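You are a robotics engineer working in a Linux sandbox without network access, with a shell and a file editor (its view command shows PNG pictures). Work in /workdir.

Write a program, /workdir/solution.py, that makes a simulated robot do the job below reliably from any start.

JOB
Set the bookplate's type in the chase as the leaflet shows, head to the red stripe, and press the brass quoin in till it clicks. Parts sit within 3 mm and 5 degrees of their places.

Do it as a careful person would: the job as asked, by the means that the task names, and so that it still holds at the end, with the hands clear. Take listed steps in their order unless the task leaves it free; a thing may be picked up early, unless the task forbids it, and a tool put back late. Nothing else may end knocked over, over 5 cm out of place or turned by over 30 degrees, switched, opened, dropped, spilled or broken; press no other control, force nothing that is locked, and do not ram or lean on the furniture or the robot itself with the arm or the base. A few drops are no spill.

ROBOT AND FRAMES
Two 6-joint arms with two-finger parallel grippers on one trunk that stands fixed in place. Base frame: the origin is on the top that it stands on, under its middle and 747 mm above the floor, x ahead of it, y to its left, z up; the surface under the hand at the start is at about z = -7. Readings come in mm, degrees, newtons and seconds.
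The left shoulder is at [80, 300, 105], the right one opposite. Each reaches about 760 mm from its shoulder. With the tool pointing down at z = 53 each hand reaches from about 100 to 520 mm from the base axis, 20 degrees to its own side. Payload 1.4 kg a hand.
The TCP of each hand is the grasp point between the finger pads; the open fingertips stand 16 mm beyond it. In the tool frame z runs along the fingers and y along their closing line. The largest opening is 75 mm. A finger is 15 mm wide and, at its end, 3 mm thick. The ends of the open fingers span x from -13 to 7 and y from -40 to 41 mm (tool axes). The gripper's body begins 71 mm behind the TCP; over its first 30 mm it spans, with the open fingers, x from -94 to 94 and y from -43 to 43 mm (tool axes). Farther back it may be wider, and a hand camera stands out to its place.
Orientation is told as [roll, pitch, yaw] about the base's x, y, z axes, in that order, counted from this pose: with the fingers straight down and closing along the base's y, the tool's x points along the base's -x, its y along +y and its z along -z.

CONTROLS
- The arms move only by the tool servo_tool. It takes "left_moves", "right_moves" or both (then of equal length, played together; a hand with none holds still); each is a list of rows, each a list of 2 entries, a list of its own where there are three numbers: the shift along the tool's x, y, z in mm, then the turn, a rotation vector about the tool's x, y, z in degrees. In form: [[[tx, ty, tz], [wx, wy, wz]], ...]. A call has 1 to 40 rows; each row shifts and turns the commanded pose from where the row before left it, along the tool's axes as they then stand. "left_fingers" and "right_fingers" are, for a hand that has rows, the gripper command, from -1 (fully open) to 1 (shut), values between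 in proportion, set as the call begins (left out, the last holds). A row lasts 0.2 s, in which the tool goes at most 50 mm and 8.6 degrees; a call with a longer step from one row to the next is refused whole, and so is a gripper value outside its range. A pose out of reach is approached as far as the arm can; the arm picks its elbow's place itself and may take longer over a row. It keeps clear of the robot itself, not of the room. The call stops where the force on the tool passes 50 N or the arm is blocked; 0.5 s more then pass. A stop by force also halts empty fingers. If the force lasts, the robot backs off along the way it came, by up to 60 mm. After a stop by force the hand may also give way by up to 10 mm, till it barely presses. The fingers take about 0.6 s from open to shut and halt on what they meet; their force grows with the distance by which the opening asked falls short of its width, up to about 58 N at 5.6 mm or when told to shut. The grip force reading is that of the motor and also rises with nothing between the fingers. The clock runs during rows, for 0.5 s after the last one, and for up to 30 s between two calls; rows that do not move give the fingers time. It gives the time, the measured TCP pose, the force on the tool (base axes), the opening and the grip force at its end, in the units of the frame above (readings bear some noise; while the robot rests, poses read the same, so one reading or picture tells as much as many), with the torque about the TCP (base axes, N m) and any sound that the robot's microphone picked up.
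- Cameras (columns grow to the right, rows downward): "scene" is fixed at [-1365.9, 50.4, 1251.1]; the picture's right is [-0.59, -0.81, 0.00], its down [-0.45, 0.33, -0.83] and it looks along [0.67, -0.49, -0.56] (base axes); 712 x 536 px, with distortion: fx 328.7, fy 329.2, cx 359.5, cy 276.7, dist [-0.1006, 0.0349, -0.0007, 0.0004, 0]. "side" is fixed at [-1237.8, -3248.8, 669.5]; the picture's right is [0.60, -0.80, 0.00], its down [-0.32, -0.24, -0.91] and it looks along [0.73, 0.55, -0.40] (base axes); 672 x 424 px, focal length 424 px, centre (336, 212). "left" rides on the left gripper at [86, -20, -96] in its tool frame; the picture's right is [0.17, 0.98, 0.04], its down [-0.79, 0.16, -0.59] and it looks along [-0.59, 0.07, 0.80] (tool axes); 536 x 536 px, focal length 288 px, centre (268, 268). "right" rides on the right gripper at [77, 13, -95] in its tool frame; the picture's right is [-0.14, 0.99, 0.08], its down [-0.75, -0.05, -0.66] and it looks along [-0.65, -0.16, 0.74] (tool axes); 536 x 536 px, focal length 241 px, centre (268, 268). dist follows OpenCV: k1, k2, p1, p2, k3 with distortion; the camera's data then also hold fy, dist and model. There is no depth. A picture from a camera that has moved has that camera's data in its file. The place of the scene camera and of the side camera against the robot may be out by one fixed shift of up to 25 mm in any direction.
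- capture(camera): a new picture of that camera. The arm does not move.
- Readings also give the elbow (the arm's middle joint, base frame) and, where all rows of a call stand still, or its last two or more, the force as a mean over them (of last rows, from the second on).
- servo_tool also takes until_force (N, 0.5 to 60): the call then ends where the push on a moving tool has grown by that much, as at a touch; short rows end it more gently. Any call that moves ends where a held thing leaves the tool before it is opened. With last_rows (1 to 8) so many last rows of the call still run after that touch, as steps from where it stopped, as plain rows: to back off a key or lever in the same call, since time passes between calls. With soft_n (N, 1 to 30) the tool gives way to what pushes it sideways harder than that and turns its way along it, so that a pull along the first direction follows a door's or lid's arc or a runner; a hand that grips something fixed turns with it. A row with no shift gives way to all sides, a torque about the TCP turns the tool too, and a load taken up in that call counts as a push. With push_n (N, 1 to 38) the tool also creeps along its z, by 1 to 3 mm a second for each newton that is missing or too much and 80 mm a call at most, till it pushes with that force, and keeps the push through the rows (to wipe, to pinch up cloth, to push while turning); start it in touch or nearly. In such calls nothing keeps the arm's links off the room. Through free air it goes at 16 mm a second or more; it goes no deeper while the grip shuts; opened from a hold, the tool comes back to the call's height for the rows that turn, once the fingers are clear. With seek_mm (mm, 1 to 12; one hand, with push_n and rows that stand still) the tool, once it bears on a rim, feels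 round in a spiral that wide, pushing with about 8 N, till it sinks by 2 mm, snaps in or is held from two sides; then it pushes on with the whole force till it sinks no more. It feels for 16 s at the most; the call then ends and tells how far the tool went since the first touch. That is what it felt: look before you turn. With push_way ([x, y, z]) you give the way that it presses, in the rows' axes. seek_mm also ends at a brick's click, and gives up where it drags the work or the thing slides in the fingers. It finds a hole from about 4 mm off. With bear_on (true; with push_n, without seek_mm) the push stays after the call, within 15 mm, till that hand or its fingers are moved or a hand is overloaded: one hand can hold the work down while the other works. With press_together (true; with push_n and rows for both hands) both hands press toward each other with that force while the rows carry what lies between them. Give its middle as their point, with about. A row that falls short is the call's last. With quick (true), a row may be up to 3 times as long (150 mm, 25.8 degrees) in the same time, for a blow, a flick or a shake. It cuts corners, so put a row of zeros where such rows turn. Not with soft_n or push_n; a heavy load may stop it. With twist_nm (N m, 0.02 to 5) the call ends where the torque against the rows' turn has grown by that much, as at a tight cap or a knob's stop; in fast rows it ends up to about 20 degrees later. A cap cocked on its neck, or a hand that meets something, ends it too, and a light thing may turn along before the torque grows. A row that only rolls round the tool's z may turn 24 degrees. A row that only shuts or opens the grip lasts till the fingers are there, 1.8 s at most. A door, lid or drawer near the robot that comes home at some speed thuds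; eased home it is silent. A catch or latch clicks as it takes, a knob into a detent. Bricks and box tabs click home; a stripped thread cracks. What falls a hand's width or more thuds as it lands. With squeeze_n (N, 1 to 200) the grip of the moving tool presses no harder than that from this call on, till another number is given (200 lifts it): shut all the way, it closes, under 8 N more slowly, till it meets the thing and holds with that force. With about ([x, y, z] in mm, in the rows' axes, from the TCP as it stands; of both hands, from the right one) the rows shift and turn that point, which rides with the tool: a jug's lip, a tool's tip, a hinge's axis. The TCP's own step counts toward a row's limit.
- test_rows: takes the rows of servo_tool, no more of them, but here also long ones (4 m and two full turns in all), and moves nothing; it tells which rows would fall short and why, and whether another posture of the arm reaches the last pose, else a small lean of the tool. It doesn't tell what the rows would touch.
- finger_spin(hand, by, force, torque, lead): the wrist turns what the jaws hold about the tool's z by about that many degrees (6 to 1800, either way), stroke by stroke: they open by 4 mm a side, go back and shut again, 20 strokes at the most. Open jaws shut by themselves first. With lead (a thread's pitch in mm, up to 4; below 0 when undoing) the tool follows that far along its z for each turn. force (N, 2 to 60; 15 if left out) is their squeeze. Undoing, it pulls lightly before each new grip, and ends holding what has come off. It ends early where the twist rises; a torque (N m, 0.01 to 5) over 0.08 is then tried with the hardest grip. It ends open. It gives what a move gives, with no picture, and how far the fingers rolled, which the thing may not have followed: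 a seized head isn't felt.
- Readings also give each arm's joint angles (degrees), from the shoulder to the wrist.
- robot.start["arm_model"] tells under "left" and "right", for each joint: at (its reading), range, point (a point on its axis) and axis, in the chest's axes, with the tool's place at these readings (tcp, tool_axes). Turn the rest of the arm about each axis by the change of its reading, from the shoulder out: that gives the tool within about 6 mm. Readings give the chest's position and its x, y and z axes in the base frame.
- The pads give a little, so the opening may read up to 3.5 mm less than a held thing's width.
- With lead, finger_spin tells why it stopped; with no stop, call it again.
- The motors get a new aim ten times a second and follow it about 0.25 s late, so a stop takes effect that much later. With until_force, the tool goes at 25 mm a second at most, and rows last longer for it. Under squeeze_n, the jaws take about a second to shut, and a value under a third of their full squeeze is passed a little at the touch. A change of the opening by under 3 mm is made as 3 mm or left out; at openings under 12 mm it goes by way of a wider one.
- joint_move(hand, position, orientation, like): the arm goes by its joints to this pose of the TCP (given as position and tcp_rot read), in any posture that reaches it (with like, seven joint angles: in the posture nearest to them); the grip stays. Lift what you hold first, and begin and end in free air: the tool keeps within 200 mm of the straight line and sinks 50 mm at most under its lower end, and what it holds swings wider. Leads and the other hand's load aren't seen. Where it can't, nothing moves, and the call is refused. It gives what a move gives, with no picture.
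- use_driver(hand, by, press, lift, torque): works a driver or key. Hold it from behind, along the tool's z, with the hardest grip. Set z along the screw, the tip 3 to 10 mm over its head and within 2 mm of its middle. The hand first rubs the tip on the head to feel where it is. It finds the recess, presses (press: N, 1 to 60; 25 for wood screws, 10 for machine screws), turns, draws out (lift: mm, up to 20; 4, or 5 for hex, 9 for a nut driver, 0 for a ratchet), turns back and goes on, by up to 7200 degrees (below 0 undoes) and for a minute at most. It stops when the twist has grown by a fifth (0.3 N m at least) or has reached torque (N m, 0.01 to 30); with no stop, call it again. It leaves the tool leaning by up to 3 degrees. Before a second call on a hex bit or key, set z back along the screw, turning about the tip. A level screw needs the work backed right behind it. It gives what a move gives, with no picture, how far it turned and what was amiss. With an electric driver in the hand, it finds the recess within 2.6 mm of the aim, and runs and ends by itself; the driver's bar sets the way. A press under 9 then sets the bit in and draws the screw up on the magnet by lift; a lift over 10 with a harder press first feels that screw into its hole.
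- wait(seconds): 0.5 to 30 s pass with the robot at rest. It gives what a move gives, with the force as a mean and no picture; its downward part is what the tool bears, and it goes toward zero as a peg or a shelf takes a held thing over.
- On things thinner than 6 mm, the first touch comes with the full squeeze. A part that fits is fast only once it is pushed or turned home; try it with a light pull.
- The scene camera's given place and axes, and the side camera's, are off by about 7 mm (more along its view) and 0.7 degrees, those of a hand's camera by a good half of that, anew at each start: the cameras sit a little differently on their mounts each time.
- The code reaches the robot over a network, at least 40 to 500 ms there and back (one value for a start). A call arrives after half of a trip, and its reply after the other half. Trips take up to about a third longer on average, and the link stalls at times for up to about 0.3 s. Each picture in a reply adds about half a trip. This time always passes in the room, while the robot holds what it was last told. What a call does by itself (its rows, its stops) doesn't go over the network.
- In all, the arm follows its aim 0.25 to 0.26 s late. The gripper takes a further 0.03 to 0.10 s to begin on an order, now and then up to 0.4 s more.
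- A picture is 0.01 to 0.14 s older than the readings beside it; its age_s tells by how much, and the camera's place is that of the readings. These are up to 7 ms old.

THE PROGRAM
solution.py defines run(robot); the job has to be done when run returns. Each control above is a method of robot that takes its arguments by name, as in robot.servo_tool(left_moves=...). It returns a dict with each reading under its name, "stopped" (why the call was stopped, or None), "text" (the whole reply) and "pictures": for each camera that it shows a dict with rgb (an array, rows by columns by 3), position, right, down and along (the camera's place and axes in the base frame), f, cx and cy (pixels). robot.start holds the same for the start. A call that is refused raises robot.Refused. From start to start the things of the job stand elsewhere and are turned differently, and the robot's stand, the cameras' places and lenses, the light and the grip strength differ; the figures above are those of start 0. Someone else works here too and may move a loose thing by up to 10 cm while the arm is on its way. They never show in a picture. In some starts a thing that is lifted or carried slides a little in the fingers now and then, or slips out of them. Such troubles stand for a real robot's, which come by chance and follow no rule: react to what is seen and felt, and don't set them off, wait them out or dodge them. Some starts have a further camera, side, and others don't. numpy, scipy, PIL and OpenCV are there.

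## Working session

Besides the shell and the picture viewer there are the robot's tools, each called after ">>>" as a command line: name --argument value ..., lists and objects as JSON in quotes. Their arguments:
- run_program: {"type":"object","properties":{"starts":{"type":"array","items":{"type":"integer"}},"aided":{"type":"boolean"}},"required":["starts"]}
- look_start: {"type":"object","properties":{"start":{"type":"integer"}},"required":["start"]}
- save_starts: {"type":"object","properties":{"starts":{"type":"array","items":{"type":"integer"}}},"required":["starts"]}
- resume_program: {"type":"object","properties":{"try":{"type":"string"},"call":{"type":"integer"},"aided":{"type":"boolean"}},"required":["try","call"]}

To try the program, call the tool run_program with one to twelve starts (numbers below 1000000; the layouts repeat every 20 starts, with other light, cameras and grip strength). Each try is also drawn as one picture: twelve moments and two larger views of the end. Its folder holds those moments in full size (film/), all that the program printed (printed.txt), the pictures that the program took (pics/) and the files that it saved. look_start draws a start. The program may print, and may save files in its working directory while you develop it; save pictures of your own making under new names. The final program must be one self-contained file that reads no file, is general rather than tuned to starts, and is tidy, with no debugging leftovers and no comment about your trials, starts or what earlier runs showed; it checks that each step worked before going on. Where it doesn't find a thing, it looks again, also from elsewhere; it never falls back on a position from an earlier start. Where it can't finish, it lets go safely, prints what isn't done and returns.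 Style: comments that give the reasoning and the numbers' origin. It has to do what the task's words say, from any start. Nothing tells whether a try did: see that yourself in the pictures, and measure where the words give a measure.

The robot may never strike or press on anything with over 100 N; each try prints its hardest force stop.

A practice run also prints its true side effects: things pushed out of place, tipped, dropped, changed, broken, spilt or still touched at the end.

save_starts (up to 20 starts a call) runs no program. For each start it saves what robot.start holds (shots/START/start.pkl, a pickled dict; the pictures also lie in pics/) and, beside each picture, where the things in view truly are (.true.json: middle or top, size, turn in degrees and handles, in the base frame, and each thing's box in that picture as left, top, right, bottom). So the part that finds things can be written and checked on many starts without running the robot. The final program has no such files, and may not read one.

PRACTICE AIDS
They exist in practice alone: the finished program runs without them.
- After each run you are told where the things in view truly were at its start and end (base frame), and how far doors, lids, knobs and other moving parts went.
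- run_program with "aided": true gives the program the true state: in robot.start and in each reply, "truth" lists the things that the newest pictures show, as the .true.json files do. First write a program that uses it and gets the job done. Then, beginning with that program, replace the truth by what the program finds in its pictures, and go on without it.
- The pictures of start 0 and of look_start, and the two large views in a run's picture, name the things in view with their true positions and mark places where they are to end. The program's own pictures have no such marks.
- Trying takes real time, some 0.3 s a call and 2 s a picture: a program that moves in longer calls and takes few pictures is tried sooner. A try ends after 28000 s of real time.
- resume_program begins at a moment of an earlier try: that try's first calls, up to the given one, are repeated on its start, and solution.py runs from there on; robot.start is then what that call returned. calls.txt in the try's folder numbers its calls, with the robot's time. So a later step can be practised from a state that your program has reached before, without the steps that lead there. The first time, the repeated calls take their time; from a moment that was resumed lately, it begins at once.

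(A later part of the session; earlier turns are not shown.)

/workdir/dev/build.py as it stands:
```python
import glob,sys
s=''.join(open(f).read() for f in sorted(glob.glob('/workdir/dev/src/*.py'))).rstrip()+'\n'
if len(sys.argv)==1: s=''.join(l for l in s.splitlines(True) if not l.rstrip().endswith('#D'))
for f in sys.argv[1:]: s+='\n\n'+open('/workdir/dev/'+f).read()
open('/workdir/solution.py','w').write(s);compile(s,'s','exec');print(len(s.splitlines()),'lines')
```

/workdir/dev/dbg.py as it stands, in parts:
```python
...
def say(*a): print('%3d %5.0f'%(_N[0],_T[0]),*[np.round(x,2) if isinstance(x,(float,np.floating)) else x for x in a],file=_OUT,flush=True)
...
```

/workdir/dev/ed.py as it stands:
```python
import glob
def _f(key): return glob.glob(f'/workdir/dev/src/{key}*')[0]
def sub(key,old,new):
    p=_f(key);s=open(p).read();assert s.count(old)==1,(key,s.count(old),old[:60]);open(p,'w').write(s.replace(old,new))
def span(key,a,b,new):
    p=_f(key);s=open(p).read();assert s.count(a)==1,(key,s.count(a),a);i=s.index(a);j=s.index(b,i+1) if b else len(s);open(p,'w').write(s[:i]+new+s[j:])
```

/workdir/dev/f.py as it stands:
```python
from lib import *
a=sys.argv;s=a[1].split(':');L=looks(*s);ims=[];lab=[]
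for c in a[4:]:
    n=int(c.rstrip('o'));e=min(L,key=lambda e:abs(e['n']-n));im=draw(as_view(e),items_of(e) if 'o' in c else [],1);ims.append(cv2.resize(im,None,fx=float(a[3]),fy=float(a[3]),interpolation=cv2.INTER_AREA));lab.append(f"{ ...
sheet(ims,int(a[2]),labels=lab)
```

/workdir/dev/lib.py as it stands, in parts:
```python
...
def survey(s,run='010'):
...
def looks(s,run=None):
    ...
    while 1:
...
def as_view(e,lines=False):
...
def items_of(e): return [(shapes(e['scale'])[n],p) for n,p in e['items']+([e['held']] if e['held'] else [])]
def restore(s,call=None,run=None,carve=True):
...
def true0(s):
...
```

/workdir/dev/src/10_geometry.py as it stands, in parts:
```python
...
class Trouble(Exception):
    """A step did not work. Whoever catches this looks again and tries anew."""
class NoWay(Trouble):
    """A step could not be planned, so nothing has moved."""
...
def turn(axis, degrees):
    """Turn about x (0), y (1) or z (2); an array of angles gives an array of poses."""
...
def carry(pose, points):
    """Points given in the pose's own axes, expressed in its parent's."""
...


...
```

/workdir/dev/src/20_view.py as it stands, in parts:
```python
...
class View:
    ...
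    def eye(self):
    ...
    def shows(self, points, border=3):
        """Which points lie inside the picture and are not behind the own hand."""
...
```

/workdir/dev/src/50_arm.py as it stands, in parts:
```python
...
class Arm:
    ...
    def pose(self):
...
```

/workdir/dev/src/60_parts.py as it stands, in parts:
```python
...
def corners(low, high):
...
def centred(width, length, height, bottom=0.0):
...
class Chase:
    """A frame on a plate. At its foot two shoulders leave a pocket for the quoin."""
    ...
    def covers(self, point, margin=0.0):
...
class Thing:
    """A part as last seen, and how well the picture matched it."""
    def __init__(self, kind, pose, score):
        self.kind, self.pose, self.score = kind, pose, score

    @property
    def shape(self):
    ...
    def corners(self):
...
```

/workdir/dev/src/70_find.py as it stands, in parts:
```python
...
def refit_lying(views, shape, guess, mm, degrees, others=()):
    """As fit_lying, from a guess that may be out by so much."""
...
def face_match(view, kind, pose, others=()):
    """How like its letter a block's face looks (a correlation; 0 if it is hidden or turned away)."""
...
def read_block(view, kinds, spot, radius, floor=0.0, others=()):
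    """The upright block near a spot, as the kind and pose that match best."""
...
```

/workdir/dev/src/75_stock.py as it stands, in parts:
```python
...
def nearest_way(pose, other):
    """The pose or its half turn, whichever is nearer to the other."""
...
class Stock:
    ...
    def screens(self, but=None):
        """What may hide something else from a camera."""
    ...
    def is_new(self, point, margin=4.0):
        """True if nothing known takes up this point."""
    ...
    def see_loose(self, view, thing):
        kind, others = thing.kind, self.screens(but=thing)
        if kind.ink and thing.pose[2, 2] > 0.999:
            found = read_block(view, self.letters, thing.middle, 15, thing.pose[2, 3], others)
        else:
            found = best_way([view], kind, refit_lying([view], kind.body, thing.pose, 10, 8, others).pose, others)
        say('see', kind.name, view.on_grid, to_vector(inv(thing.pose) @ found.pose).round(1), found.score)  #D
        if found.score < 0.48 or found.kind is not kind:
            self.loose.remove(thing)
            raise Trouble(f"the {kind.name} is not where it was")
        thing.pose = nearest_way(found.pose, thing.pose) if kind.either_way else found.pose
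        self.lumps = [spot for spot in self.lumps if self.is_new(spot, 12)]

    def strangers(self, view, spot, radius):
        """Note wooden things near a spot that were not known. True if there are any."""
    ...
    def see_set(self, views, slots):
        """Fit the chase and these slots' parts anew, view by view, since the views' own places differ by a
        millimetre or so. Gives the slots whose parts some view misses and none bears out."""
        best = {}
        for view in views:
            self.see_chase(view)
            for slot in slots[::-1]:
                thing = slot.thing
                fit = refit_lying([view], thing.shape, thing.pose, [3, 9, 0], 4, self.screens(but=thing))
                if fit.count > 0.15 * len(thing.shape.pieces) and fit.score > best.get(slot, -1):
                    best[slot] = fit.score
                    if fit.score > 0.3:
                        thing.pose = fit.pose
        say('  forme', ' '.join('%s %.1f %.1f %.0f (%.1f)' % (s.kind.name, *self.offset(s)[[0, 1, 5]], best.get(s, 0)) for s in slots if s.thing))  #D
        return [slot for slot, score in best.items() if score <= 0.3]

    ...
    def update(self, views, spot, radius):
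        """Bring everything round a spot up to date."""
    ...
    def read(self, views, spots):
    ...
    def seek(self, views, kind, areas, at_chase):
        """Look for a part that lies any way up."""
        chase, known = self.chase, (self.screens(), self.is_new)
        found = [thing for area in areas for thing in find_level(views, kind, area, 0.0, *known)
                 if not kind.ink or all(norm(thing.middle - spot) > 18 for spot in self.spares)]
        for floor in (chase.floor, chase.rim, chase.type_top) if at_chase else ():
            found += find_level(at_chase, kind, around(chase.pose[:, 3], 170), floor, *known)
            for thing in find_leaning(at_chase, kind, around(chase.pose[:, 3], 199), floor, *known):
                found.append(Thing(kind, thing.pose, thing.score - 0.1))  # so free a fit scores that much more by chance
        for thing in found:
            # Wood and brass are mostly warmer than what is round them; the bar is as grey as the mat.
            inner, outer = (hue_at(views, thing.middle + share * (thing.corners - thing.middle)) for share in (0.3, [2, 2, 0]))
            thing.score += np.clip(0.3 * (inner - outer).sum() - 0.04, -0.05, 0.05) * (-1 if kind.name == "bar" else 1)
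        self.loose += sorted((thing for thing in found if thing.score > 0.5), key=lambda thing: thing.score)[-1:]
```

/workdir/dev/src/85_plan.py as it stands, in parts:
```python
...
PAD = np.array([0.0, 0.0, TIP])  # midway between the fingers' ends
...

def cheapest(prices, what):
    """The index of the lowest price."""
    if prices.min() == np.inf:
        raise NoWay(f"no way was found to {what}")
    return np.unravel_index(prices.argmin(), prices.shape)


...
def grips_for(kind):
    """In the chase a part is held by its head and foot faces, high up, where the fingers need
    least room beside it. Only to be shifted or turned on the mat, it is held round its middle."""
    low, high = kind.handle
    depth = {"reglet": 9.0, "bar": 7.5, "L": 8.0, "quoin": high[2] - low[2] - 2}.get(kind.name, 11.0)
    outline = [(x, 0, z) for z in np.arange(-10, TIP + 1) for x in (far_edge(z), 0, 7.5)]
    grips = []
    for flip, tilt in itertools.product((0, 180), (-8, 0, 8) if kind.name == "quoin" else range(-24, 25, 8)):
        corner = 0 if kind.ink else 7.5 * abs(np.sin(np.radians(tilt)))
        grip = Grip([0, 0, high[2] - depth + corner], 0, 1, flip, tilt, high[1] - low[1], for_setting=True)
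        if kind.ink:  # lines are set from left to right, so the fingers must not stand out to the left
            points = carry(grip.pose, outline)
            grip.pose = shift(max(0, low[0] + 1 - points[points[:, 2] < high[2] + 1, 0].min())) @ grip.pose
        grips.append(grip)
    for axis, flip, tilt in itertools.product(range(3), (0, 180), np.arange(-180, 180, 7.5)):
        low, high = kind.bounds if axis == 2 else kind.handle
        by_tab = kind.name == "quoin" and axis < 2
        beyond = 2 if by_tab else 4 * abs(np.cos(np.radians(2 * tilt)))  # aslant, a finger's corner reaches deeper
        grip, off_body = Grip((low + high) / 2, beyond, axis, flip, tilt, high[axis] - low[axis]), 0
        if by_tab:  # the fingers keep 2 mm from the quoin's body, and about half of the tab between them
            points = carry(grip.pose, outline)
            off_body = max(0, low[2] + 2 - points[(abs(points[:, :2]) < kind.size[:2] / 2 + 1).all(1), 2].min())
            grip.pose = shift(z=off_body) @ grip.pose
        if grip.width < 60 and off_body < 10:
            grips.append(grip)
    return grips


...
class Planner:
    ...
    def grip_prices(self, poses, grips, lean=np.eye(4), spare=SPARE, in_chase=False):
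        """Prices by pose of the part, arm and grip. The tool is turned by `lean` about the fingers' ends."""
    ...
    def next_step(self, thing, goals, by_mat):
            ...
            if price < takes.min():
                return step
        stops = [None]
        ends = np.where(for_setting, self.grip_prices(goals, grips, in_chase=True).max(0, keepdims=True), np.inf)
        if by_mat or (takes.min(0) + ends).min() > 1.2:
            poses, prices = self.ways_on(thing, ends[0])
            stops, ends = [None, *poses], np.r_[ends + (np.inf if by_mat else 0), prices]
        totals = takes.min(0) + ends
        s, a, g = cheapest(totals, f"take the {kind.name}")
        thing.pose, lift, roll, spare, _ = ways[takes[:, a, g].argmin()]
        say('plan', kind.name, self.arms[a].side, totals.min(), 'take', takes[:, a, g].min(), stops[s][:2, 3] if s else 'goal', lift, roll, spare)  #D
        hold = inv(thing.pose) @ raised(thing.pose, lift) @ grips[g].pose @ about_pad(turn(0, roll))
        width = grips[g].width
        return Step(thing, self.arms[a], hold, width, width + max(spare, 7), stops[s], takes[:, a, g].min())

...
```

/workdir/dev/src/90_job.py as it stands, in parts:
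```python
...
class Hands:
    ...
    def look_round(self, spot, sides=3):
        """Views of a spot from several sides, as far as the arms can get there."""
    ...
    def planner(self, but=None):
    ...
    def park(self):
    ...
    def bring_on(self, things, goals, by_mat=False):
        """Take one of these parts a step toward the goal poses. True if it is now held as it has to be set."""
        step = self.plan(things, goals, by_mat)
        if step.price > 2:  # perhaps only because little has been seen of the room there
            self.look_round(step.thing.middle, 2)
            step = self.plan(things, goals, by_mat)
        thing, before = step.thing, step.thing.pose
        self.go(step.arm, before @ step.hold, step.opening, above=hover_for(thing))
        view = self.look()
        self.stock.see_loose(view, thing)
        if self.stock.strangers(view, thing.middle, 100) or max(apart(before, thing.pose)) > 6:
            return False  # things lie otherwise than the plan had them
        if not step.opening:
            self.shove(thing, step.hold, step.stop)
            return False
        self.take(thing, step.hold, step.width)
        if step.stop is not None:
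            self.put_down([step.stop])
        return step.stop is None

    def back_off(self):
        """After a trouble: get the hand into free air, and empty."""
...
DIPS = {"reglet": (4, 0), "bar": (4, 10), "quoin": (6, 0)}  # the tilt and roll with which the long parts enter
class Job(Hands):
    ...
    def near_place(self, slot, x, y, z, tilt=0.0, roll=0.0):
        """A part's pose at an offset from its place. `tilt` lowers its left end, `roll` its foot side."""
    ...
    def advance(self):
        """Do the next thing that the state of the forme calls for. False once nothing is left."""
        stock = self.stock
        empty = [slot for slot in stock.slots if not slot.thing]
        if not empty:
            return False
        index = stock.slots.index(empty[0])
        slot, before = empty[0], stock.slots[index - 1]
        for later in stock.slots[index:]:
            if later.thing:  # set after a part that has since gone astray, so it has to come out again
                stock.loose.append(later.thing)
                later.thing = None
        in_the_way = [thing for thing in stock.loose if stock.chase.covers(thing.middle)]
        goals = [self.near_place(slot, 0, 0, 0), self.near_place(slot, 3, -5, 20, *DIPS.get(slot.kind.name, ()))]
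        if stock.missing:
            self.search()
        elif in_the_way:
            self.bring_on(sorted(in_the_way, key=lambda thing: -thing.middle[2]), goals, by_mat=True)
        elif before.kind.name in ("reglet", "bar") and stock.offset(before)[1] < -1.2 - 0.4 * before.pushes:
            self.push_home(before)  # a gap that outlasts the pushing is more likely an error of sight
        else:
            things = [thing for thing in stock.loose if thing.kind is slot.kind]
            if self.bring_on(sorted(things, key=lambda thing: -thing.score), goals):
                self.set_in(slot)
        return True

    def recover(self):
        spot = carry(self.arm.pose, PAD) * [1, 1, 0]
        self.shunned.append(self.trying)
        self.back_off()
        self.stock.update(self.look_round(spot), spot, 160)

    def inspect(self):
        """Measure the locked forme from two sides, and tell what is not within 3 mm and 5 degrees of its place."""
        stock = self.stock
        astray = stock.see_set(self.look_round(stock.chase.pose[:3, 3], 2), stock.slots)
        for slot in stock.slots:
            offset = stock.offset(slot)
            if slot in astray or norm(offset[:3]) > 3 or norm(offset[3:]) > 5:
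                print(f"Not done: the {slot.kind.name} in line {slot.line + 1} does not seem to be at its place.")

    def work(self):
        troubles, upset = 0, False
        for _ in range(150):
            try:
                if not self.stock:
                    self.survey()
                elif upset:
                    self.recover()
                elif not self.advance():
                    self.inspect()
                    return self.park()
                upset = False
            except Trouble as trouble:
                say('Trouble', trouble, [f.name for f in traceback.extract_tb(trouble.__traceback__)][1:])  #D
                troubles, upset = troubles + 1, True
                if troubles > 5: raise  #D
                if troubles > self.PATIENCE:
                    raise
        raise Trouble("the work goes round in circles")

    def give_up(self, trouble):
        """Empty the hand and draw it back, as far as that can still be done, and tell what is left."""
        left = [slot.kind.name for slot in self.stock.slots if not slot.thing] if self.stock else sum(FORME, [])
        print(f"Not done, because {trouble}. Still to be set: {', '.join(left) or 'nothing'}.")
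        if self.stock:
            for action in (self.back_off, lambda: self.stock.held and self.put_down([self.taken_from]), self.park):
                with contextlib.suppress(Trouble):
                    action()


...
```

```bash
cd /workdir/dev; cat > t28.py <<'E'
from lib import *
import os
R={}
for s in sorted(map(int,os.listdir('../shots'))):
    c=[x for x in true0(s) if x['name']=='type chase']
    if c: R.setdefault(s%20,[]).append((*np.int32(c[0]['centre'][:2]).tolist(),int(c[0]['yaw'])))
for k in R: print(k,R[k])
E
python3 t28.py; cat src/50_arm.py; cat src/10_geometry.py | sed -n 60,165p
```

```text
0 [(335, -98, -75), (335, -98, -75), (335, -98, -75), (335, -98, -75), (335, -98, -75), (335, -98, -75)]
1 [(168, -9, -88), (168, -9, -88), (168, -9, -88), (168, -9, -88)]
2 [(357, -32, 167), (357, -32, 167), (357, -32, 167)]
3 [(197, 12, -92), (197, 12, -92), (197, 12, -92)]
4 [(307, -78, -105), (307, -78, -105)]
5 [(358, 73, 174), (358, 73, 174), (358, 73, 174), (358, 73, 174), (358, 73, 174)]
6 [(295, -90, 5), (295, -90, 5), (295, -90, 5)]
7 [(358, -100, -85), (358, -100, -85)]
8 [(355, -144, 1), (355, -144, 1)]
9 [(397, 37, -96), (397, 37, -96)]
10 [(337, -7, -77), (337, -7, -77)]
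11 [(302, -68, 8), (302, -68, 8)]
12 [(353, -40, 38), (353, -40, 38)]
13 [(359, -9, -175), (359, -9, -175)]
14 [(361, -59, 179), (361, -59, 179)]
15 [(306, -68, -75), (306, -68, -75)]
16 [(288, 115, -114), (288, 115, -114)]
17 [(381, 0, -105), (381, 0, -105)]
18 [(342, -20, -175), (342, -20, -175)]
19 [(295, -48, -85), (295, -48, -85)]
# ======================================================================================
# Moving an arm and looking through its camera
# ======================================================================================

GRID_SUPPORT = 150  # pixels of line, each way, that make a view's place certain
SWING_PLAY = 0.165  # degrees by which the arm trails its first motor, either way; no weight takes up that play
PARKED = np.array([20.0, -25, 112, 85, 0, 0])  # the left arm drawn in and aside, its hand high over its own foot


class Arm:
    """One arm. `aim` and `read` are poses as the robot reckons them; `pose` is the true one."""

    def __init__(self, robot, side):
        self.robot, self.side = robot, side
        self.model = ArmModel(side)
        self.fix = np.eye(4)  # what the last picture showed beyond the model
        self.heard, self.swing = "", 0.0
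        self.take(robot.start)
        self.aim = self.read
        self.first_view = self.as_view(robot.start["pictures"][side])
        self.mount = inv(self.read) @ self.first_view.told_pose
        self.tint, self.grid = np.zeros(2), np.eye(4)

    def take(self, reply):
        roll, pitch, yaw = reply[self.side + "_tcp_rot"]
        self.read = flat(*reply[self.side + "_position"], yaw) @ turn(1, pitch) @ turn(0, roll) @ TOOL_DOWN
        self.joints = inverse(self.side, self.read)  # finer than the joint readings' tenth of a degree
        self.joints[0] = self.trail(self.joints[0])
        self.opening = reply[self.side + "_opening"]

    def mirrored(self, postures):
        """Postures given for the left arm, as this arm takes them."""
        return postures * SIDE[self.side] ** np.array([1, 0, 0, 0, 1, 1])

    def trail(self, motor):
        self.swing = np.clip(self.swing, motor - SWING_PLAY, motor + SWING_PLAY)
        return self.swing

    @property
    def pose(self):
        return self.model.pose(self.joints) @ self.fix

    @property
    def lag(self):
        """From the hand to its aim, in the world's axes. The arm is soft, so this is what it
        presses with: about 2 N a mm. It is much steadier than the force reading."""
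        return self.aim[:3, 3] - self.read[:3, 3]

    def follow(self, aims, opening=None, slack=8.0, **options):
        """Run through the aims, a row each. The hand may end `slack` mm from the last one."""
        if opening is not None:
            options[self.side + "_fingers"] = float(np.clip(1 - 2 * opening / FULL_OPENING, -1, 1))
        for first in range(0, len(aims), 40):
            steps = [to_vector(inv(a) @ b) for a, b in itertools.pairwise([self.aim, *aims[first:first + 40]])]
            options[self.side + "_moves"] = np.reshape(steps, (-1, 2, 3)).tolist()
            try:
                reply = self.robot.servo_tool(**options)
            except self.robot.Refused as refusal:
                raise Trouble(f"a move was refused: {refusal}")
            for aim in aims[first:first + 40][:-2]:
                self.trail(inverse(self.side, aim)[0])
            self.take(reply)
            self.heard += reply["text"].lower()
            self.aim = aims[first:first + 40][-1]
            mm, degrees = apart(self.aim, self.read)
            if reply["stopped"] or mm > slack or degrees > slack / 3:
                say('short', mm, degrees, inverse(self.side, self.aim), self.joints, [l for l in reply['text'].splitlines() if not l.startswith(('left', 'right', 'chest', 'time'))])  #D
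                self.aim = self.read  # after a move that fell short the robot goes on from where it is
                raise Trouble(f"the {self.side} arm fell short: {reply['stopped']}")

    def fingers(self, opening, slack=8.0):
        self.follow([self.aim] * 4, opening, slack)

    def travel(self, postures, opening=None):
        """Go through postures, straight in the joints."""
        fine = np.concatenate([np.linspace(a, b, 2 + int(norm(b - a)))
                               for a, b in itertools.pairwise([inverse(self.side, self.aim), *postures])])
        aims = [self.aim]
        for pose in forward(self.side, fine):
            if max(np.divide(apart(aims[-1], pose), (26, 6))) > 1:  # with a fine step more, within a row's limit
                aims.append(pose)
        self.fix = np.eye(4)
        self.follow(aims[1:] + [pose, pose], opening)
        # The robot never tells its own aim. In free air the hand scatters round it, so this closes in on it.
        self.aim = self.aim @ from_vector(0.3 * to_vector(inv(self.aim) @ self.read))

    def reading_for(self, pose):
        joints = self.model.posture(pose @ inv(self.fix))
        if joint_room(joints) < 0:
            raise Trouble(f"a pose is out of the {self.side} arm's reach")
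        joints[0] += np.clip(5 * (joints[0] - self.swing), -SWING_PLAY, SWING_PLAY)
        return forward(self.side, joints)

    def move(self, pose, step=12.0, slack=8.0, exact=False):
        """Go straight to a true pose, `step` mm a row. The joints stick; to be `exact`, the aim is
        then moved on by most of what is missing, till the hand is within 0.7 mm."""
        goal = self.reading_for(pose)
        self.follow(between(self.aim, goal, step, step / 2.5) + [goal], slack=slack)
        for _ in range(4 if exact else 0):
            missing = goal[:3, 3] - self.read[:3, 3]
            if norm(missing) < 0.9:
                break
            self.follow([shift(*0.4 * missing) @ self.aim], slack=slack)

    def lift(self, height):
        """Straight up as far as the joints allow, whatever state the arm is in."""
        joints = np.clip(inverse(self.side, shift(z=height) @ self.read), *JOINT_RANGE.T)
        self.follow(between(self.aim, forward(self.side, joints), 6, 3), slack=40)
        self.aim = self.read

    def as_view(self, picture):
        view = View(picture)
        view.joints, view.opening = self.joints, self.opening
        return view

    def snap(self):
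        return self.as_view(self.robot.capture(camera=self.side)["pictures"][self.side])

    def prepare(self, view):
        view.pose, view.tint = self.model.pose(view.joints) @ self.mount, self.tint
        view.open_sight = sight_past_hand(view, self.mount, view.opening)

    def locate(self, view):
        """Place a view on the grid, if it shows enough of it and that fits the readings."""
        self.prepare(view)
        expected = inv(self.grid) @ view.pose
        pose, support = refine_on_grid(view, expected, trust=(3, 0.7))
        if support < 4 * GRID_SUPPORT and (start := search_grid(view, expected)) is not None:
            pose, support = max((pose, support), refine_on_grid(view, start, trust=(10, 2)), key=lambda r: r[1])
        mm, degrees = apart(pose, expected)
        if support > GRID_SUPPORT and mm < 22 and degrees < 4:
            view.pose, view.on_grid = self.grid @ pose, True

    def look(self):
        """A new picture, which also tells where the hand truly is."""
        view = self.snap()
        self.locate(view)
        if view.on_grid:
            hand = view.pose @ inv(self.mount)
            if norm(np.array(self.model.joints) - self.joints).min() > 6:
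                self.model.learn([self.joints], [hand])
            self.fix = inv(self.model.pose(self.joints)) @ hand
        view.pose = self.pose @ self.mount
        return view


def sharpness(view, points):
    """A weight for how well a view resolves level points: about 1 from 300 mm straight above."""
    return (view.eye[2] * 300**2 / norm(points - view.eye) ** 3) ** 2


def from_above(views, points, values):
    """Mean of the views' `values` at the points, weighted by how well each view shows them."""
    total = weights = 0.0
    for view in views:
        weight = view.shows(points) * sharpness(view, points)
        total, weights = total + weight * sample(values(view), view.project(points)), weights + weight
    return total / (weights + 1e-4)


def warmth(view):
    """How much more orange than the mat each pixel is, 0 to 1: wood and brass stand out."""
    return np.clip((hue(view.rgb) - np.float32(view.tint)).sum(2), 0, 1)


def calibrate(arms, surveys):
    """From each arm's survey views: its camera's seat and tint, the grid's pose, the arm's model."""
    grids, groups = [], []
    for arm, views in zip(arms, surveys):
        arm.mount = find_mount(views, arm.mount)
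        arm.tint = np.median(np.concatenate([view.piece_hues[view.pieces[:, 0, 1] < view.centre[1]] for view in views
                                             if view.pose[1, 2] * SIDE[arm.side] < 0.3]), axis=0)
        for view in views:
            arm.prepare(view)
        grid, agreeing = count_cells(arm.model, views, arm.mount)
        grids.append(grid)
        groups.append(agreeing)
    # The arms can disagree by half a cell, so what both see between them decides on the cell.
    x, y = np.mgrid[50:550:4, -300:300:4]
    spots = carry(inv(grids[0]), np.dstack([x, y, 0 * x + 12]))
    first = from_above(groups[0], spots, warmth)
    nearest = np.round((carry(inv(grids[0]), [300, 0, 0]) - carry(inv(grids[1]), [300, 0, 0]))[:2] / GRID_PITCH)

    def likeness(offset):
        pair = first, from_above(groups[1], spots - np.r_[offset, 0], warmth)
        return np.multiply(*(image - cv2.GaussianBlur(image, (0, 0), 6) for image in pair)).sum()

    offset = max(((nearest + cells) * GRID_PITCH for cells in itertools.product((-1, 0, 1), repeat=2)), key=likeness)
    grid = shift(z=GRID_HEIGHT) @ grids[0] @ from_vector(to_vector(inv(grids[0]) @ grids[1] @ shift(*-offset)) / 2)
    for arm, views, agreeing, own in zip(arms, surveys, groups, (grid, grid @ shift(*offset))):
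        arm.grid = grid
        arm.model.learn([view.joints for view in agreeing],
                        [own @ view.pose @ inv(arm.mount) for view in agreeing], rounds=40)
        for view in views:
            arm.locate(view)


    return np.r_[pose[:3, 3], Rotation.from_matrix(pose[:3, :3]).as_rotvec(degrees=True)]


inv = np.linalg.inv


def norm(vectors):
    return np.linalg.norm(vectors, axis=-1)


def carry(pose, points):
    """Points given in the pose's own axes, expressed in its parent's."""
    return np.asarray(points, float) @ pose[:3, :3].T + pose[:3, 3]


def yaw_of(pose):
    return np.degrees(np.arctan2(pose[1, 0], pose[0, 0]))


def wrap(value, period=360.0):
    return (value + period / 2) % period - period / 2


def apart(a, b):
    """Distance and angle between two poses."""
    step = to_vector(inv(a) @ b)
    return norm(step[:3]), norm(step[3:])


def between(a, b, mm, degrees):
    """Poses along the straight way from a to b (without a), in steps no longer than given."""
    step = to_vector(inv(a) @ b)
    count = int(max(1, np.ceil(norm(step[:3]) / mm), np.ceil(norm(step[3:]) / degrees)))
    return [a @ from_vector(step * (i + 1) / count) for i in range(count)]


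# ======================================================================================
# Kinematics. The lengths are those of robot.start["arm_model"] with the upper arm
# upright, the forearm level and the tool down. Both arms use the same signs here.
# ======================================================================================

SIDE = {"left": 1, "right": -1}
TOOL_DOWN = np.diag([-1.0, 1.0, -1.0, 1.0])
SHOULDER_OUT, UPPER_ARM, FOREARM, WRIST_LINK = 20.0, 264.0, (245.0, 0.0, 60.0), 74.0
WRIST_TO_TCP = (-44.0, 0.0, -166.3)
# The ranges of arm_model, less a degree; the first joint never needs to face backward.
JOINT_RANGE = np.array([[-135, 135], [-87, 117], [15, 174], [-87, 87], [-87, 87], [-117, 117]], float)


def foot_of(side):
    return np.array([60.0, 300.0 * SIDE[side], 105.0])


def link_poses(side, joints):
    """Frames at shoulder, elbow, both wrist joints and TCP, for one or many postures."""
    q = np.moveaxis(np.asarray(joints, float), -1, 0)
    shoulder = shift(*foot_of(side)) @ turn(2, q[0]) @ shift(SHOULDER_OUT) @ turn(1, q[1])
    elbow = shoulder @ shift(z=UPPER_ARM) @ turn(1, q[2] - 90)
    pitch = elbow @ shift(*FOREARM) @ turn(1, q[3] - 90)
    wrist = pitch @ shift(z=-WRIST_LINK) @ turn(0, q[4])
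    return shoulder, elbow, pitch, wrist, wrist @ turn(2, q[5]) @ shift(*WRIST_TO_TCP) @ TOOL_DOWN


def forward(side, joints):
    return link_poses(side, joints)[-1]


def inverse(side, pose):
    """The elbow-up posture for one or many TCP poses. Where the arm is too short it comes
    out stretched straight, which is beyond the elbow's range."""
    hand = pose @ TOOL_DOWN
    wrist = (hand @ inv(shift(*WRIST_TO_TCP)))[..., :3, 3] - foot_of(side)
    swing = np.arctan2(wrist[..., 1], wrist[..., 0])
    rest = turn(2, -np.degrees(swing)) @ hand
    lean = np.arctan2(rest[..., 0, 2], rest[..., 2, 2])
    tilt = np.arcsin(np.clip(-rest[..., 1, 2], -1, 1))
    spin = np.arctan2(rest[..., 1, 0], rest[..., 1, 1])
    out = norm(wrist[..., :2]) - SHOULDER_OUT + WRIST_LINK * np.sin(lean)
    up = wrist[..., 2] + WRIST_LINK * np.cos(lean)
    fore = norm(FOREARM)
    span = np.clip(np.hypot(out, up), 20, UPPER_ARM + fore - 0.01)
    shoulder = np.arctan2(out, up) - np.arccos((UPPER_ARM**2 + span**2 - fore**2) / (2 * UPPER_ARM * span))
    elbow = np.arccos((span**2 - UPPER_ARM**2 - fore**2) / (2 * UPPER_ARM * fore)) + np.arctan2(FOREARM[2], FOREARM[0])
    return np.degrees(np.stack([swing, shoulder, elbow, lean - shoulder - elbow + np.pi, tilt, spin], -1))


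def joint_room(joints):
    """Degrees left to the nearest joint limit; below zero out of reach."""
    return np.minimum(joints - JOINT_RANGE[:, 0], JOINT_RANGE[:, 1] - joints).min(-1)


def gravity_torque(side, joints):
    """Weight's torque (N m) on joints 2 to 5. The masses are rough: the calibration
    fits a factor to each torque."""
    frames = link_poses(side, joints)
    at = [frame[..., :3, 3] for frame in frames[:4]]
    hand = at[3] - 70 * frames[3][..., :3, 2]
    lumps = [(1.3, (at[0] + at[1]) / 2), (1.0, (at[1] + at[2]) / 2), (0.9, at[3]), (0.8, hand)]
    torques = []
    for joint in range(4):
        axis = frames[joint][..., :3, 1 if joint < 3 else 0]
        lever = sum(mass * (centre - at[joint]) for mass, centre in lumps[joint:])
        torques.append((lever[..., 0] * axis[..., 1] - lever[..., 1] * axis[..., 0]) * 0.00981)
    return np.stack(torques, -1)
```

```bash
cd /workdir/dev; python3 - <<'E'
from ed import *
sub('85','(-8, 0, 8) if kind.name == "quoin"','range(-16, 17, 8) if kind.name == "quoin"')
sub('90','self.near_place(slot, 3, -5, 20, *DIPS','self.near_place(slot, 3, -5, 0, *DIPS')
E
cat > t27.py <<'E'
from t18 import *
import glob
for d in sorted(glob.glob('/workdir/runs/019*')+glob.glob('/workdir/runs/02[02]*')+glob.glob('/workdir/runs/017*')):
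    run,s=d.split('/')[-1].split('_start')
    J=restore(s,80,run);P=J.planner();row=[]
    for slot in J.stock.slots:
        G=[g for g in grips_for(slot.kind) if g.for_setting]
        goals=[J.near_place(slot,0,0,0),J.near_place(slot,3,-5,0,*DIPS.get(slot.kind.name,()))]
        p=P.grip_prices(goals,G,in_chase=True).max(0);row.append('%s %.1f/%d'%(slot.kind.name,p.min(),np.isfinite(p).sum()))
    print(run,s,' '.join(row))
E
python3 t27.py
```

```text
017 103 star 0.0/10 X 0.1/10 E 0.1/10 star 0.1/11 reglet 0.1/9 S 0.0/10 I 0.0/11 R 0.0/11 B 0.1/10 I 0.0/11 L 0.0/11 bar 0.2/10 quoin 0.1/7
017 112 star 0.1/18 X 0.1/17 E 0.2/17 star 0.4/15 reglet 0.2/17 S 0.2/14 I 0.2/17 R 0.2/14 B 0.3/12 I 0.8/11 L 1.2/9 bar 0.7/3 quoin 0.6/2
019 101 star 0.1/10 X 0.1/10 E 0.1/11 star 0.0/10 reglet 0.1/10 S 0.1/11 I 0.1/10 R 0.1/10 B 0.1/11 I 0.0/11 L 0.0/10 bar 0.8/10 quoin 0.4/8
019 105 star 0.8/5 X 0.2/7 E 0.1/8 star 0.1/11 reglet 0.1/6 S 1.0/4 I 0.5/5 R 0.2/5 B 0.1/9 I 0.1/10 L 0.1/11 bar 0.4/4 quoin 0.2/3
019 106 star 0.1/14 X 0.1/12 E 0.1/9 star 0.1/7 reglet 0.1/11 S 0.1/13 I 0.1/13 R 0.1/12 B 0.1/9 I 0.1/7 L 0.1/6 bar 0.2/5 quoin 0.1/5
019 115 star 0.2/9 X 0.3/11 E 0.4/11 star 0.5/13 reglet 0.3/10 S 0.1/9 I 0.1/10 R 0.2/11 B 0.3/12 I 0.5/13 L 0.4/13 bar 0.3/10 quoin 0.3/6
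019 116 star 0.8/15 X 0.5/16 E 0.2/16 star 0.2/15 reglet 0.1/15 S 0.4/15 I 0.3/16 R 0.2/15 B 0.1/16 I 0.1/15 L 0.1/14 bar 0.3/15 quoin 0.2/10
019 117 star 0.9/9 X 0.7/9 E 0.7/8 star 0.5/6 reglet 0.5/8 S 0.2/12 I 0.2/12 R 0.2/10 B 0.3/9 I 0.5/7 L 0.5/7 bar 0.3/9 quoin 0.3/6
020 100 star 0.1/12 X 0.1/13 E 0.2/15 star 0.2/15 reglet 0.1/13 S 0.1/13 I 0.1/14 R 0.2/14 B 0.2/15 I 0.2/14 L 0.2/15 bar 0.3/13 quoin 0.2/9
020 102 star 1.1/5 X 0.6/7 E 0.3/8 star 0.3/12 reglet 0.3/7 S 1.1/5 I 0.5/6 R 0.4/7 B 0.2/10 I 0.2/11 L 0.1/12 bar 0.4/6 quoin 0.4/3
020 104 star 0.2/7 X 0.3/6 E 0.3/7 star 0.3/6 reglet 0.5/6 S 0.1/8 I 0.2/7 R 0.2/8 B 0.4/8 I 0.5/7 L 0.4/7 bar 0.3/8 quoin 0.3/5
020 107 star 0.2/7 X 0.2/10 E 0.2/10 star 0.1/11 reglet 0.1/9 S 0.1/8 I 0.1/9 R 0.1/9 B 0.1/11 I 0.1/12 L 0.1/12 bar 0.4/9 quoin 0.3/5
020 108 star 0.1/8 X 0.1/6 E 0.4/5 star 1.0/4 reglet 0.2/5 S 0.1/7 I 0.1/6 R 0.1/5 B 0.4/5 I 1.0/4 L 1.3/4 bar 0.3/5 quoin 0.2/4
020 117 star 0.9/9 X 0.7/9 E 0.7/8 star 0.5/5 reglet 0.7/8 S 0.3/12 I 0.3/12 R 0.3/10 B 0.3/8 I 0.5/7 L 0.5/7 bar 0.2/9 quoin 0.3/6
022 102 star 0.6/5 X 0.3/7 E 0.3/8 star 0.2/12 reglet 0.2/7 S 0.6/5 I 0.4/6 R 0.2/7 B 0.2/10 I 0.2/11 L 0.2/12 bar 0.5/6 quoin 0.5/3
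022 108 star 0.1/8 X 0.1/6 E 0.4/5 star 1.0/4 reglet 0.2/5 S 0.1/7 I 0.1/6 R 0.1/5 B 0.4/5 I 1.0/4 L 1.3/4 bar 0.3/5 quoin 0.2/4
022 109 star 0.3/7 X 0.5/8 E 0.7/5 star 0.9/4 reglet 0.3/7 S 0.2/10 I 0.2/9 R 0.2/9 B 0.2/7 I 0.3/5 L 0.4/5 bar 0.3/8 quoin 0.3/4
022 110 star 0.1/8 X 0.2/8 E 0.2/10 star 0.2/10 reglet 0.2/8 S 0.1/9 I 0.1/9 R 0.1/8 B 0.1/10 I 0.1/10 L 0.1/12 bar 0.2/9 quoin 0.1/6
022 111 star 0.1/14 X 0.1/12 E 0.1/9 star 0.1/7 reglet 0.1/11 S 0.1/13 I 0.1/13 R 0.1/11 B 0.1/10 I 0.3/7 L 0.4/5 bar 0.2/5 quoin 0.1/5
022 113 star 0.8/4 X 0.3/5 E 0.2/8 star 0.2/10 reglet 0.3/5 S 1.1/4 I 0.7/4 R 0.4/6 B 0.3/6 I 0.2/9 L 0.2/11 bar 0.3/4 quoin 0.4/2
022 114 star 0.6/4 X 0.3/5 E 0.1/6 star 0.1/7 reglet 0.1/5 S 1.0/4 I 0.4/6 R 0.3/6 B 0.1/6 I 0.1/8 L 0.1/8 bar 0.4/5 quoin 0.3/3
022 117 star 0.9/9 X 0.7/9 E 0.6/7 star 0.4/5 reglet 0.5/8 S 0.2/12 I 0.3/12 R 0.3/10 B 0.3/8 I 0.3/7 L 0.3/7 bar 0.3/9 quoin 0.3/6
022 118 star 0.7/6 X 0.6/10 E 0.4/11 star 0.4/14 reglet 0.5/8 S 0.8/6 I 0.4/7 R 0.2/8 B 0.2/12 I 0.2/13 L 0.1/13 bar 0.2/7 quoin 0.2/4
022 119 star 0.2/7 X 0.2/7 E 0.2/9 star 0.1/10 reglet 0.1/7 S 0.2/8 I 0.1/9 R 0.1/8 B 0.1/8 I 0.1/10 L 0.1/10 bar 0.6/8 quoin 0.3/5
```

```bash
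cd /workdir/dev; grep -E '^42[0-9]' ../runs/022_start113/out.txt | cut -c1-330; python3 f.py 113 3 0.8 418o 420o 422o && echo ok
```

```text
422   784 gone []
422   784   forme star -1.0 -0.2 -0 (0.7) X -0.7 -0.1 0 (0.5) E -0.7 -0.2 0 (0.5) star -0.4 -0.2 0 (0.0) reglet -0.6 0.8 -0 (0.0) S -0.6 -0.1 -0 (0.3) I -1.1 0.0 -1 (0.5) R -0.7 0.0 -0 (0.6) B -0.6 -0.1 -0 (0.6) I -0.5 -0.2 -0 (0.6) L -0.2 -0.3 -1 (0.6) bar -0.8 -0.1 -0 (0.9)
422   784 stock 1.06 quoin:0.78[0. 1. 0.] missing ['S'] lumps 3
ok
```

View /workdir/pics/m.png

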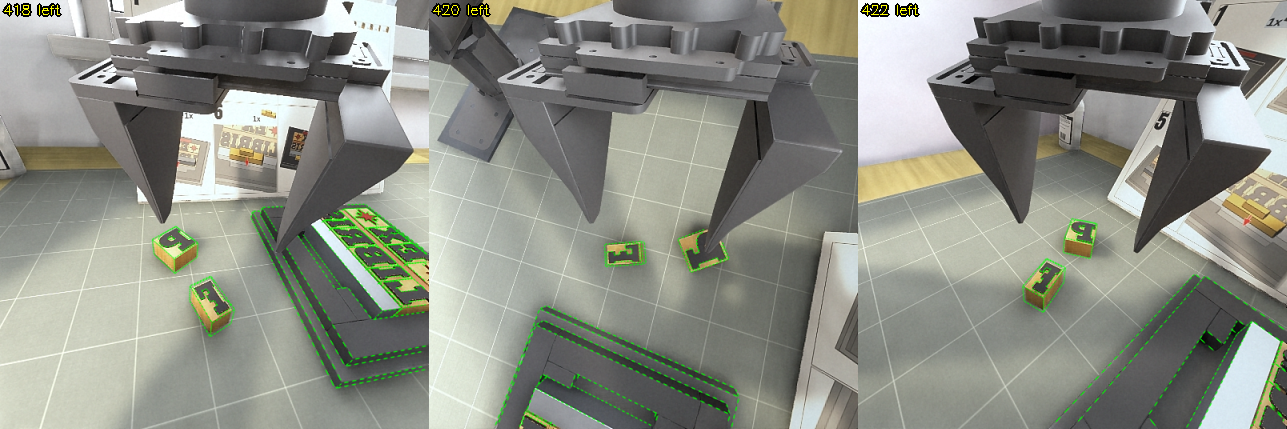

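```bash
cd /workdir/dev; sed -n 1,58p src/10_geometry.py; cat > t29.py <<'E'
from lib import *
import glob
# visible share and score of set parts in views
R=[]
for s,run in ((113,'022'),(110,'022'),(101,'019')):
    L=looks(s,run)
    for e in L[25::3]+[x for x in L if s==113 and x['n']==418]:
        if not e['on_grid']: continue
        it=[(n,p) for n,p in e['items'] if n not in 'FP'];I=items_of({**e,'items':it});v=as_view(e);ch=Chase(it[0][1],e['scale'])
        for k,(n,p) in enumerate(it):
            if k and ch.covers(p[:3,3]) and v.shows(p[:3,3]+corners(*centred(30,30,20))).any():
                f=refit_lying([v],I[k][0],p,[3,9,0],4,I[:k]+I[k+1:]);R.append((f.count/len(I[k][0].pieces),f.score,n in('reglet','bar','quoin')))
                if e['n']==418 and s==113: print(n,R[-1])
R=np.array(R)
for strip in (0,1):
  for a in np.arange(.1,.7,.05):
    m=(R[:,0]>a)&(R[:,0]<=a+.05)&(R[:,2]==strip)
    if m.any(): print(strip,round(a,2),m.sum(),np.sort(R[m,1])[:6])
E
python3 t29.py
```

```text
import collections
import contextlib
import copy
import functools
import itertools

import cv2
import numpy as np
from scipy import fft, ndimage
from scipy.optimize import least_squares
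from scipy.spatial.transform import Rotation


class Trouble(Exception):
    """A step did not work. Whoever catches this looks again and tries anew."""


class NoWay(Trouble):
    """A step could not be planned, so nothing has moved."""


# ======================================================================================
# Poses: 4 x 4 matrices, mm and degrees. "World" is the base frame with z = 0 on the mat.
# ======================================================================================

def turn(axis, degrees):
    """Turn about x (0), y (1) or z (2); an array of angles gives an array of poses."""
    angle = np.radians(degrees)
    pose = np.zeros(np.shape(angle) + (4, 4))
    i, j = (axis + 1) % 3, (axis + 2) % 3
    pose[..., 3, 3] = pose[..., axis, axis] = 1
    pose[..., i, i] = pose[..., j, j] = np.cos(angle)
    pose[..., j, i] = np.sin(angle)
    pose[..., i, j] = -pose[..., j, i]
    return pose


def shift(x=0.0, y=0.0, z=0.0):
    pose = np.eye(4)
    pose[:3, 3] = x, y, z
    return pose


def flat(x, y, z, yaw):
    return shift(x, y, z) @ turn(2, yaw)


def raised(pose, height):
    return shift(z=height) @ pose


def from_vector(vector):
    """Pose from a shift (3 numbers) and a rotation vector (3 numbers)."""
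    pose = shift(*vector[:3])
    pose[:3, :3] = cv2.Rodrigues(np.radians(np.asarray(vector[3:6], float)))[0]
    return pose


star (0.4444444444444444, np.float64(0.7284303758022556), False)
X (0.42920353982300885, np.float64(0.5038677829838946), False)
E (0.39622641509433965, np.float64(0.4967747132144744), False)
star (0.06944444444444445, np.float64(0.77046862833708), False)
reglet (0.15384615384615385, np.float64(0.7733903060824355), True)
S (0.21808510638297873, np.float64(0.42364550319386274), False)
I (0.4230769230769231, np.float64(0.49384789674171153), False)
R (0.44495412844036697, np.float64(0.5502538409640285), False)
B (0.4362745098039216, np.float64(0.56328444513635), False)
I (0.4230769230769231, np.float64(0.5549741745545126), False)
L (0.3817204301075269, np.float64(0.6334856101702161), False)
bar (0.4329268292682927, np.float64(0.8975402845253874), True)
0 0.1 18 [0.31 0.35 0.36 0.37 0.42 0.45]
0 0.15 22 [0.26 0.47 0.47 0.51 0.55 0.6 ]
0 0.2 25 [0.29 0.36 0.42 0.48 0.51 0.52]
0 0.25 20 [0.44 0.49 0.49 0.51 0.52 0.53]
0 0.3 19 [0.33 0.4  0.47 0.54 0.55 0.56]
0 0.35 40 [0.25 0.38 0.47 0.48 0.5  0.52]
0 0.4 193 [0.23 0.29 0.33 0.36 0.37 0.42]
0 0.45 98 [0.3  0.32 0.39 0.39 0.49 0.51]
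0 0.5 28 [0.49 0.5  0.54 0.54 0.55 0.57]
0 0.55 17 [0.55 0.57 0.57 0.62 0.63 0.66]
0 0.6 2 [0.56 0.68]
1 0.1 4 [0.7  0.71 0.81 0.98]
1 0.15 4 [0.52 0.77 0.79 0.87]
1 0.2 9 [0.71 0.72 0.75 0.75 0.77 0.79]
1 0.25 11 [0.71 0.72 0.74 0.74 0.75 0.75]
1 0.3 5 [0.66 0.7  0.75 0.82 0.94]
1 0.35 9 [0.61 0.68 0.71 0.77 0.81 0.81]
1 0.4 7 [0.64 0.74 0.74 0.79 0.87 0.9 ]
1 0.45 7 [0.6  0.72 0.77 0.79 0.81 0.91]
1 0.5 9 [0.58 0.62 0.63 0.67 0.68 0.68]
1 0.55 2 [0.64 0.72]
1 0.6 4 [0.67 0.72 0.83 0.84]
1 0.65 2 [0.77 0.85]
```

```bash
cd /workdir/dev; python3 - <<'E'
from ed import *
sub('10','''    """A step did not work. Whoever catches this looks again and tries anew."""
''','''    """A step did not work. Whoever catches this looks again (at the spot, or else under the hand) and tries anew."""

    def __init__(self, message, spot=None):
        super().__init__(message)
        self.spot = spot
''')
sub('85','''def cheapest(prices, what):''','''def cheapest(prices, what, spot=None):''')
sub('85','''raise NoWay(f"no way was found to {what}")''','''raise NoWay(f"no way was found to {what}", spot)''')
sub('85','''cheapest(totals, f"take the {kind.name}")''','''cheapest(totals, f"take the {kind.name}", thing.middle)''')
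sub('60','''        self.kind, self.pose, self.score = kind, pose, score
''','''        self.kind, self.pose, self.score = kind, pose, score
        self.lead = 0.0  # by how much the near views have, in sum, matched this pose better than its half turn
''')
sub('75','''        if kind.ink and thing.pose[2, 2] > 0.999:
            found''','''        upright = bool(kind.ink) and thing.pose[2, 2] > 0.999
        if upright:
            found''')
sub('75','''        thing.pose = nearest_way(found.pose, thing.pose) if kind.either_way else found.pose
        self.lumps = [spot for spot in self.lumps if self.is_new(spot, 12)]
''','''        thing.pose = nearest_way(found.pose, thing.pose) if upright or kind.either_way else found.pose
        self.lumps = [spot for spot in self.lumps if self.is_new(spot, 12)]

    def see_head(self, views, thing):
        """Tell a letter's head from its foot; False while that is in doubt. Those of the S differ by only
        0.4 mm at the serifs, less than a pixel, so all near views have a say. One gives about 0.04, +- 0.02."""
        if thing.kind.either_way or thing.pose[2, 2] < 0.999:
            return True
        others = self.screens(but=thing)
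        for view, half in itertools.product(views, (0, 1)):
            fit = refit_lying([view], thing.shape, thing.pose @ turn(2, 180 * half), 3, 0, others)
            thing.lead += (-1) ** half * (fit.score + face_match(view, thing.kind, fit.pose, others))
        if thing.kind.name in "SX": say('  lead', thing.kind.name, round(thing.lead, 3) * 100)  #D
        if thing.lead < 0:
            thing.pose, thing.lead = thing.pose @ turn(2, 180), -thing.lead
        return thing.lead > 0.03
''')
sub('75','''                if fit.count > 0.15 * len(thing.shape.pieces) and fit.score > best.get(slot, -1):
                    best[slot] = fit.score
                    if fit.score > 0.3:''','''                # In poor light a letter's edges fade, yet it can still be read.
                score = max(fit.score, face_match(view, thing.kind, fit.pose) - 0.2 if thing.kind.ink else 0)
                if fit.count > (0.15 if score > 0.3 else 0.25) * len(thing.shape.pieces) and score > best.get(slot, -1):
                    best[slot] = score
                    if score > 0.3:''')
sub('75','''        for thing in found:
            # Wood and brass''','''        for view, slot in itertools.product(at_chase, self.slots):
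            if kind.ink and slot.kind is kind and not slot.thing:  # among its neighbours only its letter stands out
                block = read_block(view, [kind], carry(chase.pose, slot.place), 8, chase.floor, self.screens())
                found += [Thing(kind, block.pose, block.score - 0.1)] if self.is_new(block.middle) else []
        for thing in found:
            # Wood and brass''')
sub('90','''        if self.stock.strangers(view, thing.middle, 100) or max''','''        if not self.stock.see_head([view], thing):
            self.stock.see_head(self.look_round(thing.middle), thing)
            thing.lead += 0.1  # more looks would tell no more
            return False
        if self.stock.strangers(view, thing.middle, 100) or max''')
span('90','    def recover(self):','    def inspect','''    def recover(self, trouble):
        spot = (carry(self.arm.pose, PAD) if trouble.spot is None else trouble.spot) * [1, 1, 0]
        self.shunned.append(self.trying)
        self.back_off()
        self.stock.update(self.look_round(spot), spot, 160)

''')
span('90','    def work(self):','    def give_up','''    def work(self):
        troubles, upset, steps = 0, None, collections.Counter()
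        while True:
            try:
                if not self.stock:
                    self.survey()
                elif upset:
                    self.recover(upset)
                elif not self.advance():
                    self.inspect()
                    return self.park()
                upset = None
                steps[len(self.stock.filled)] += 1
                if steps[len(self.stock.filled)] % 10 == 0:  # no part needs so many
                    raise Trouble("the work makes no headway")
            except Trouble as trouble:
                say('Trouble', trouble, [f.name for f in traceback.extract_tb(trouble.__traceback__)][1:])  #D
                troubles, upset = troubles + 1, trouble
                if troubles > 7: raise  #D
                if troubles > self.PATIENCE:
                    raise

''')
E
grep -n "trying" src/*; python3 build.py dbg.py; python3 lint.py | grep undefined; cat drop0.py
```

```text
src/90_job.py:25:        self.trying, self.shunned = None, []  # the tool pose now being worked at, and those that went wrong
src/90_job.py:129:        self.trying = pose
src/90_job.py:424:        self.shunned.append(self.trying)
2432 lines
def run(robot):
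    robot=Spy(robot);J=Job(robot);J.survey();K=J.stock;rng=np.random.default_rng(int(abs(K.chase.pose[0,3])*1000))
    for i in range(rng.choice([1,3,4,7])):
        try: J.advance()
        except Trouble as e: say('Trouble',e);J.recover()
    todo=[s for s in K.slots if not s.thing];todo=[s for s in todo if not s.kind.ink]+[s for s in todo if s.kind.ink][:4];rng.shuffle(todo);a0=rng.uniform(0,360)
    for i,s in enumerate(todo[:6]):
        try:
            t=[t for t in K.loose if t.kind is s.kind][0]
            r=rng.uniform(45,100) if s.kind.ink else rng.uniform(50,125)
            goal=K.chase.pose@turn(2,a0+i*137)@shift(r)@turn(2,-a0-i*137+rng.uniform(-25,25))
            for _ in range(5):
                if J.bring_on(t,[raised(goal,50)]): break
            J.go(J.arm,goal@inv(J.in_hand),above=rng.uniform(48,70));J.arm.fingers(J.width+12);K.held=None
            spot=carry(J.arm.pose,PAD)*[1,1,0];n=_N[0];J.look_round(spot);say('DROP',s.kind.name,n,_N[0],*spot[:2])
        except Trouble as e:
            say('Trouble',e)
            if K.held: J.arm.fingers(75);K.held=None
```

```bash
cd /workdir/dev; python3 - <<'E'
from ed import *
sub('90','''self.trying, self.shunned = None, []  #''','''self.trying, self.shunned = np.eye(4), []  #''')
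E
python3 build.py dbg.py
```

```text
2432 lines
```

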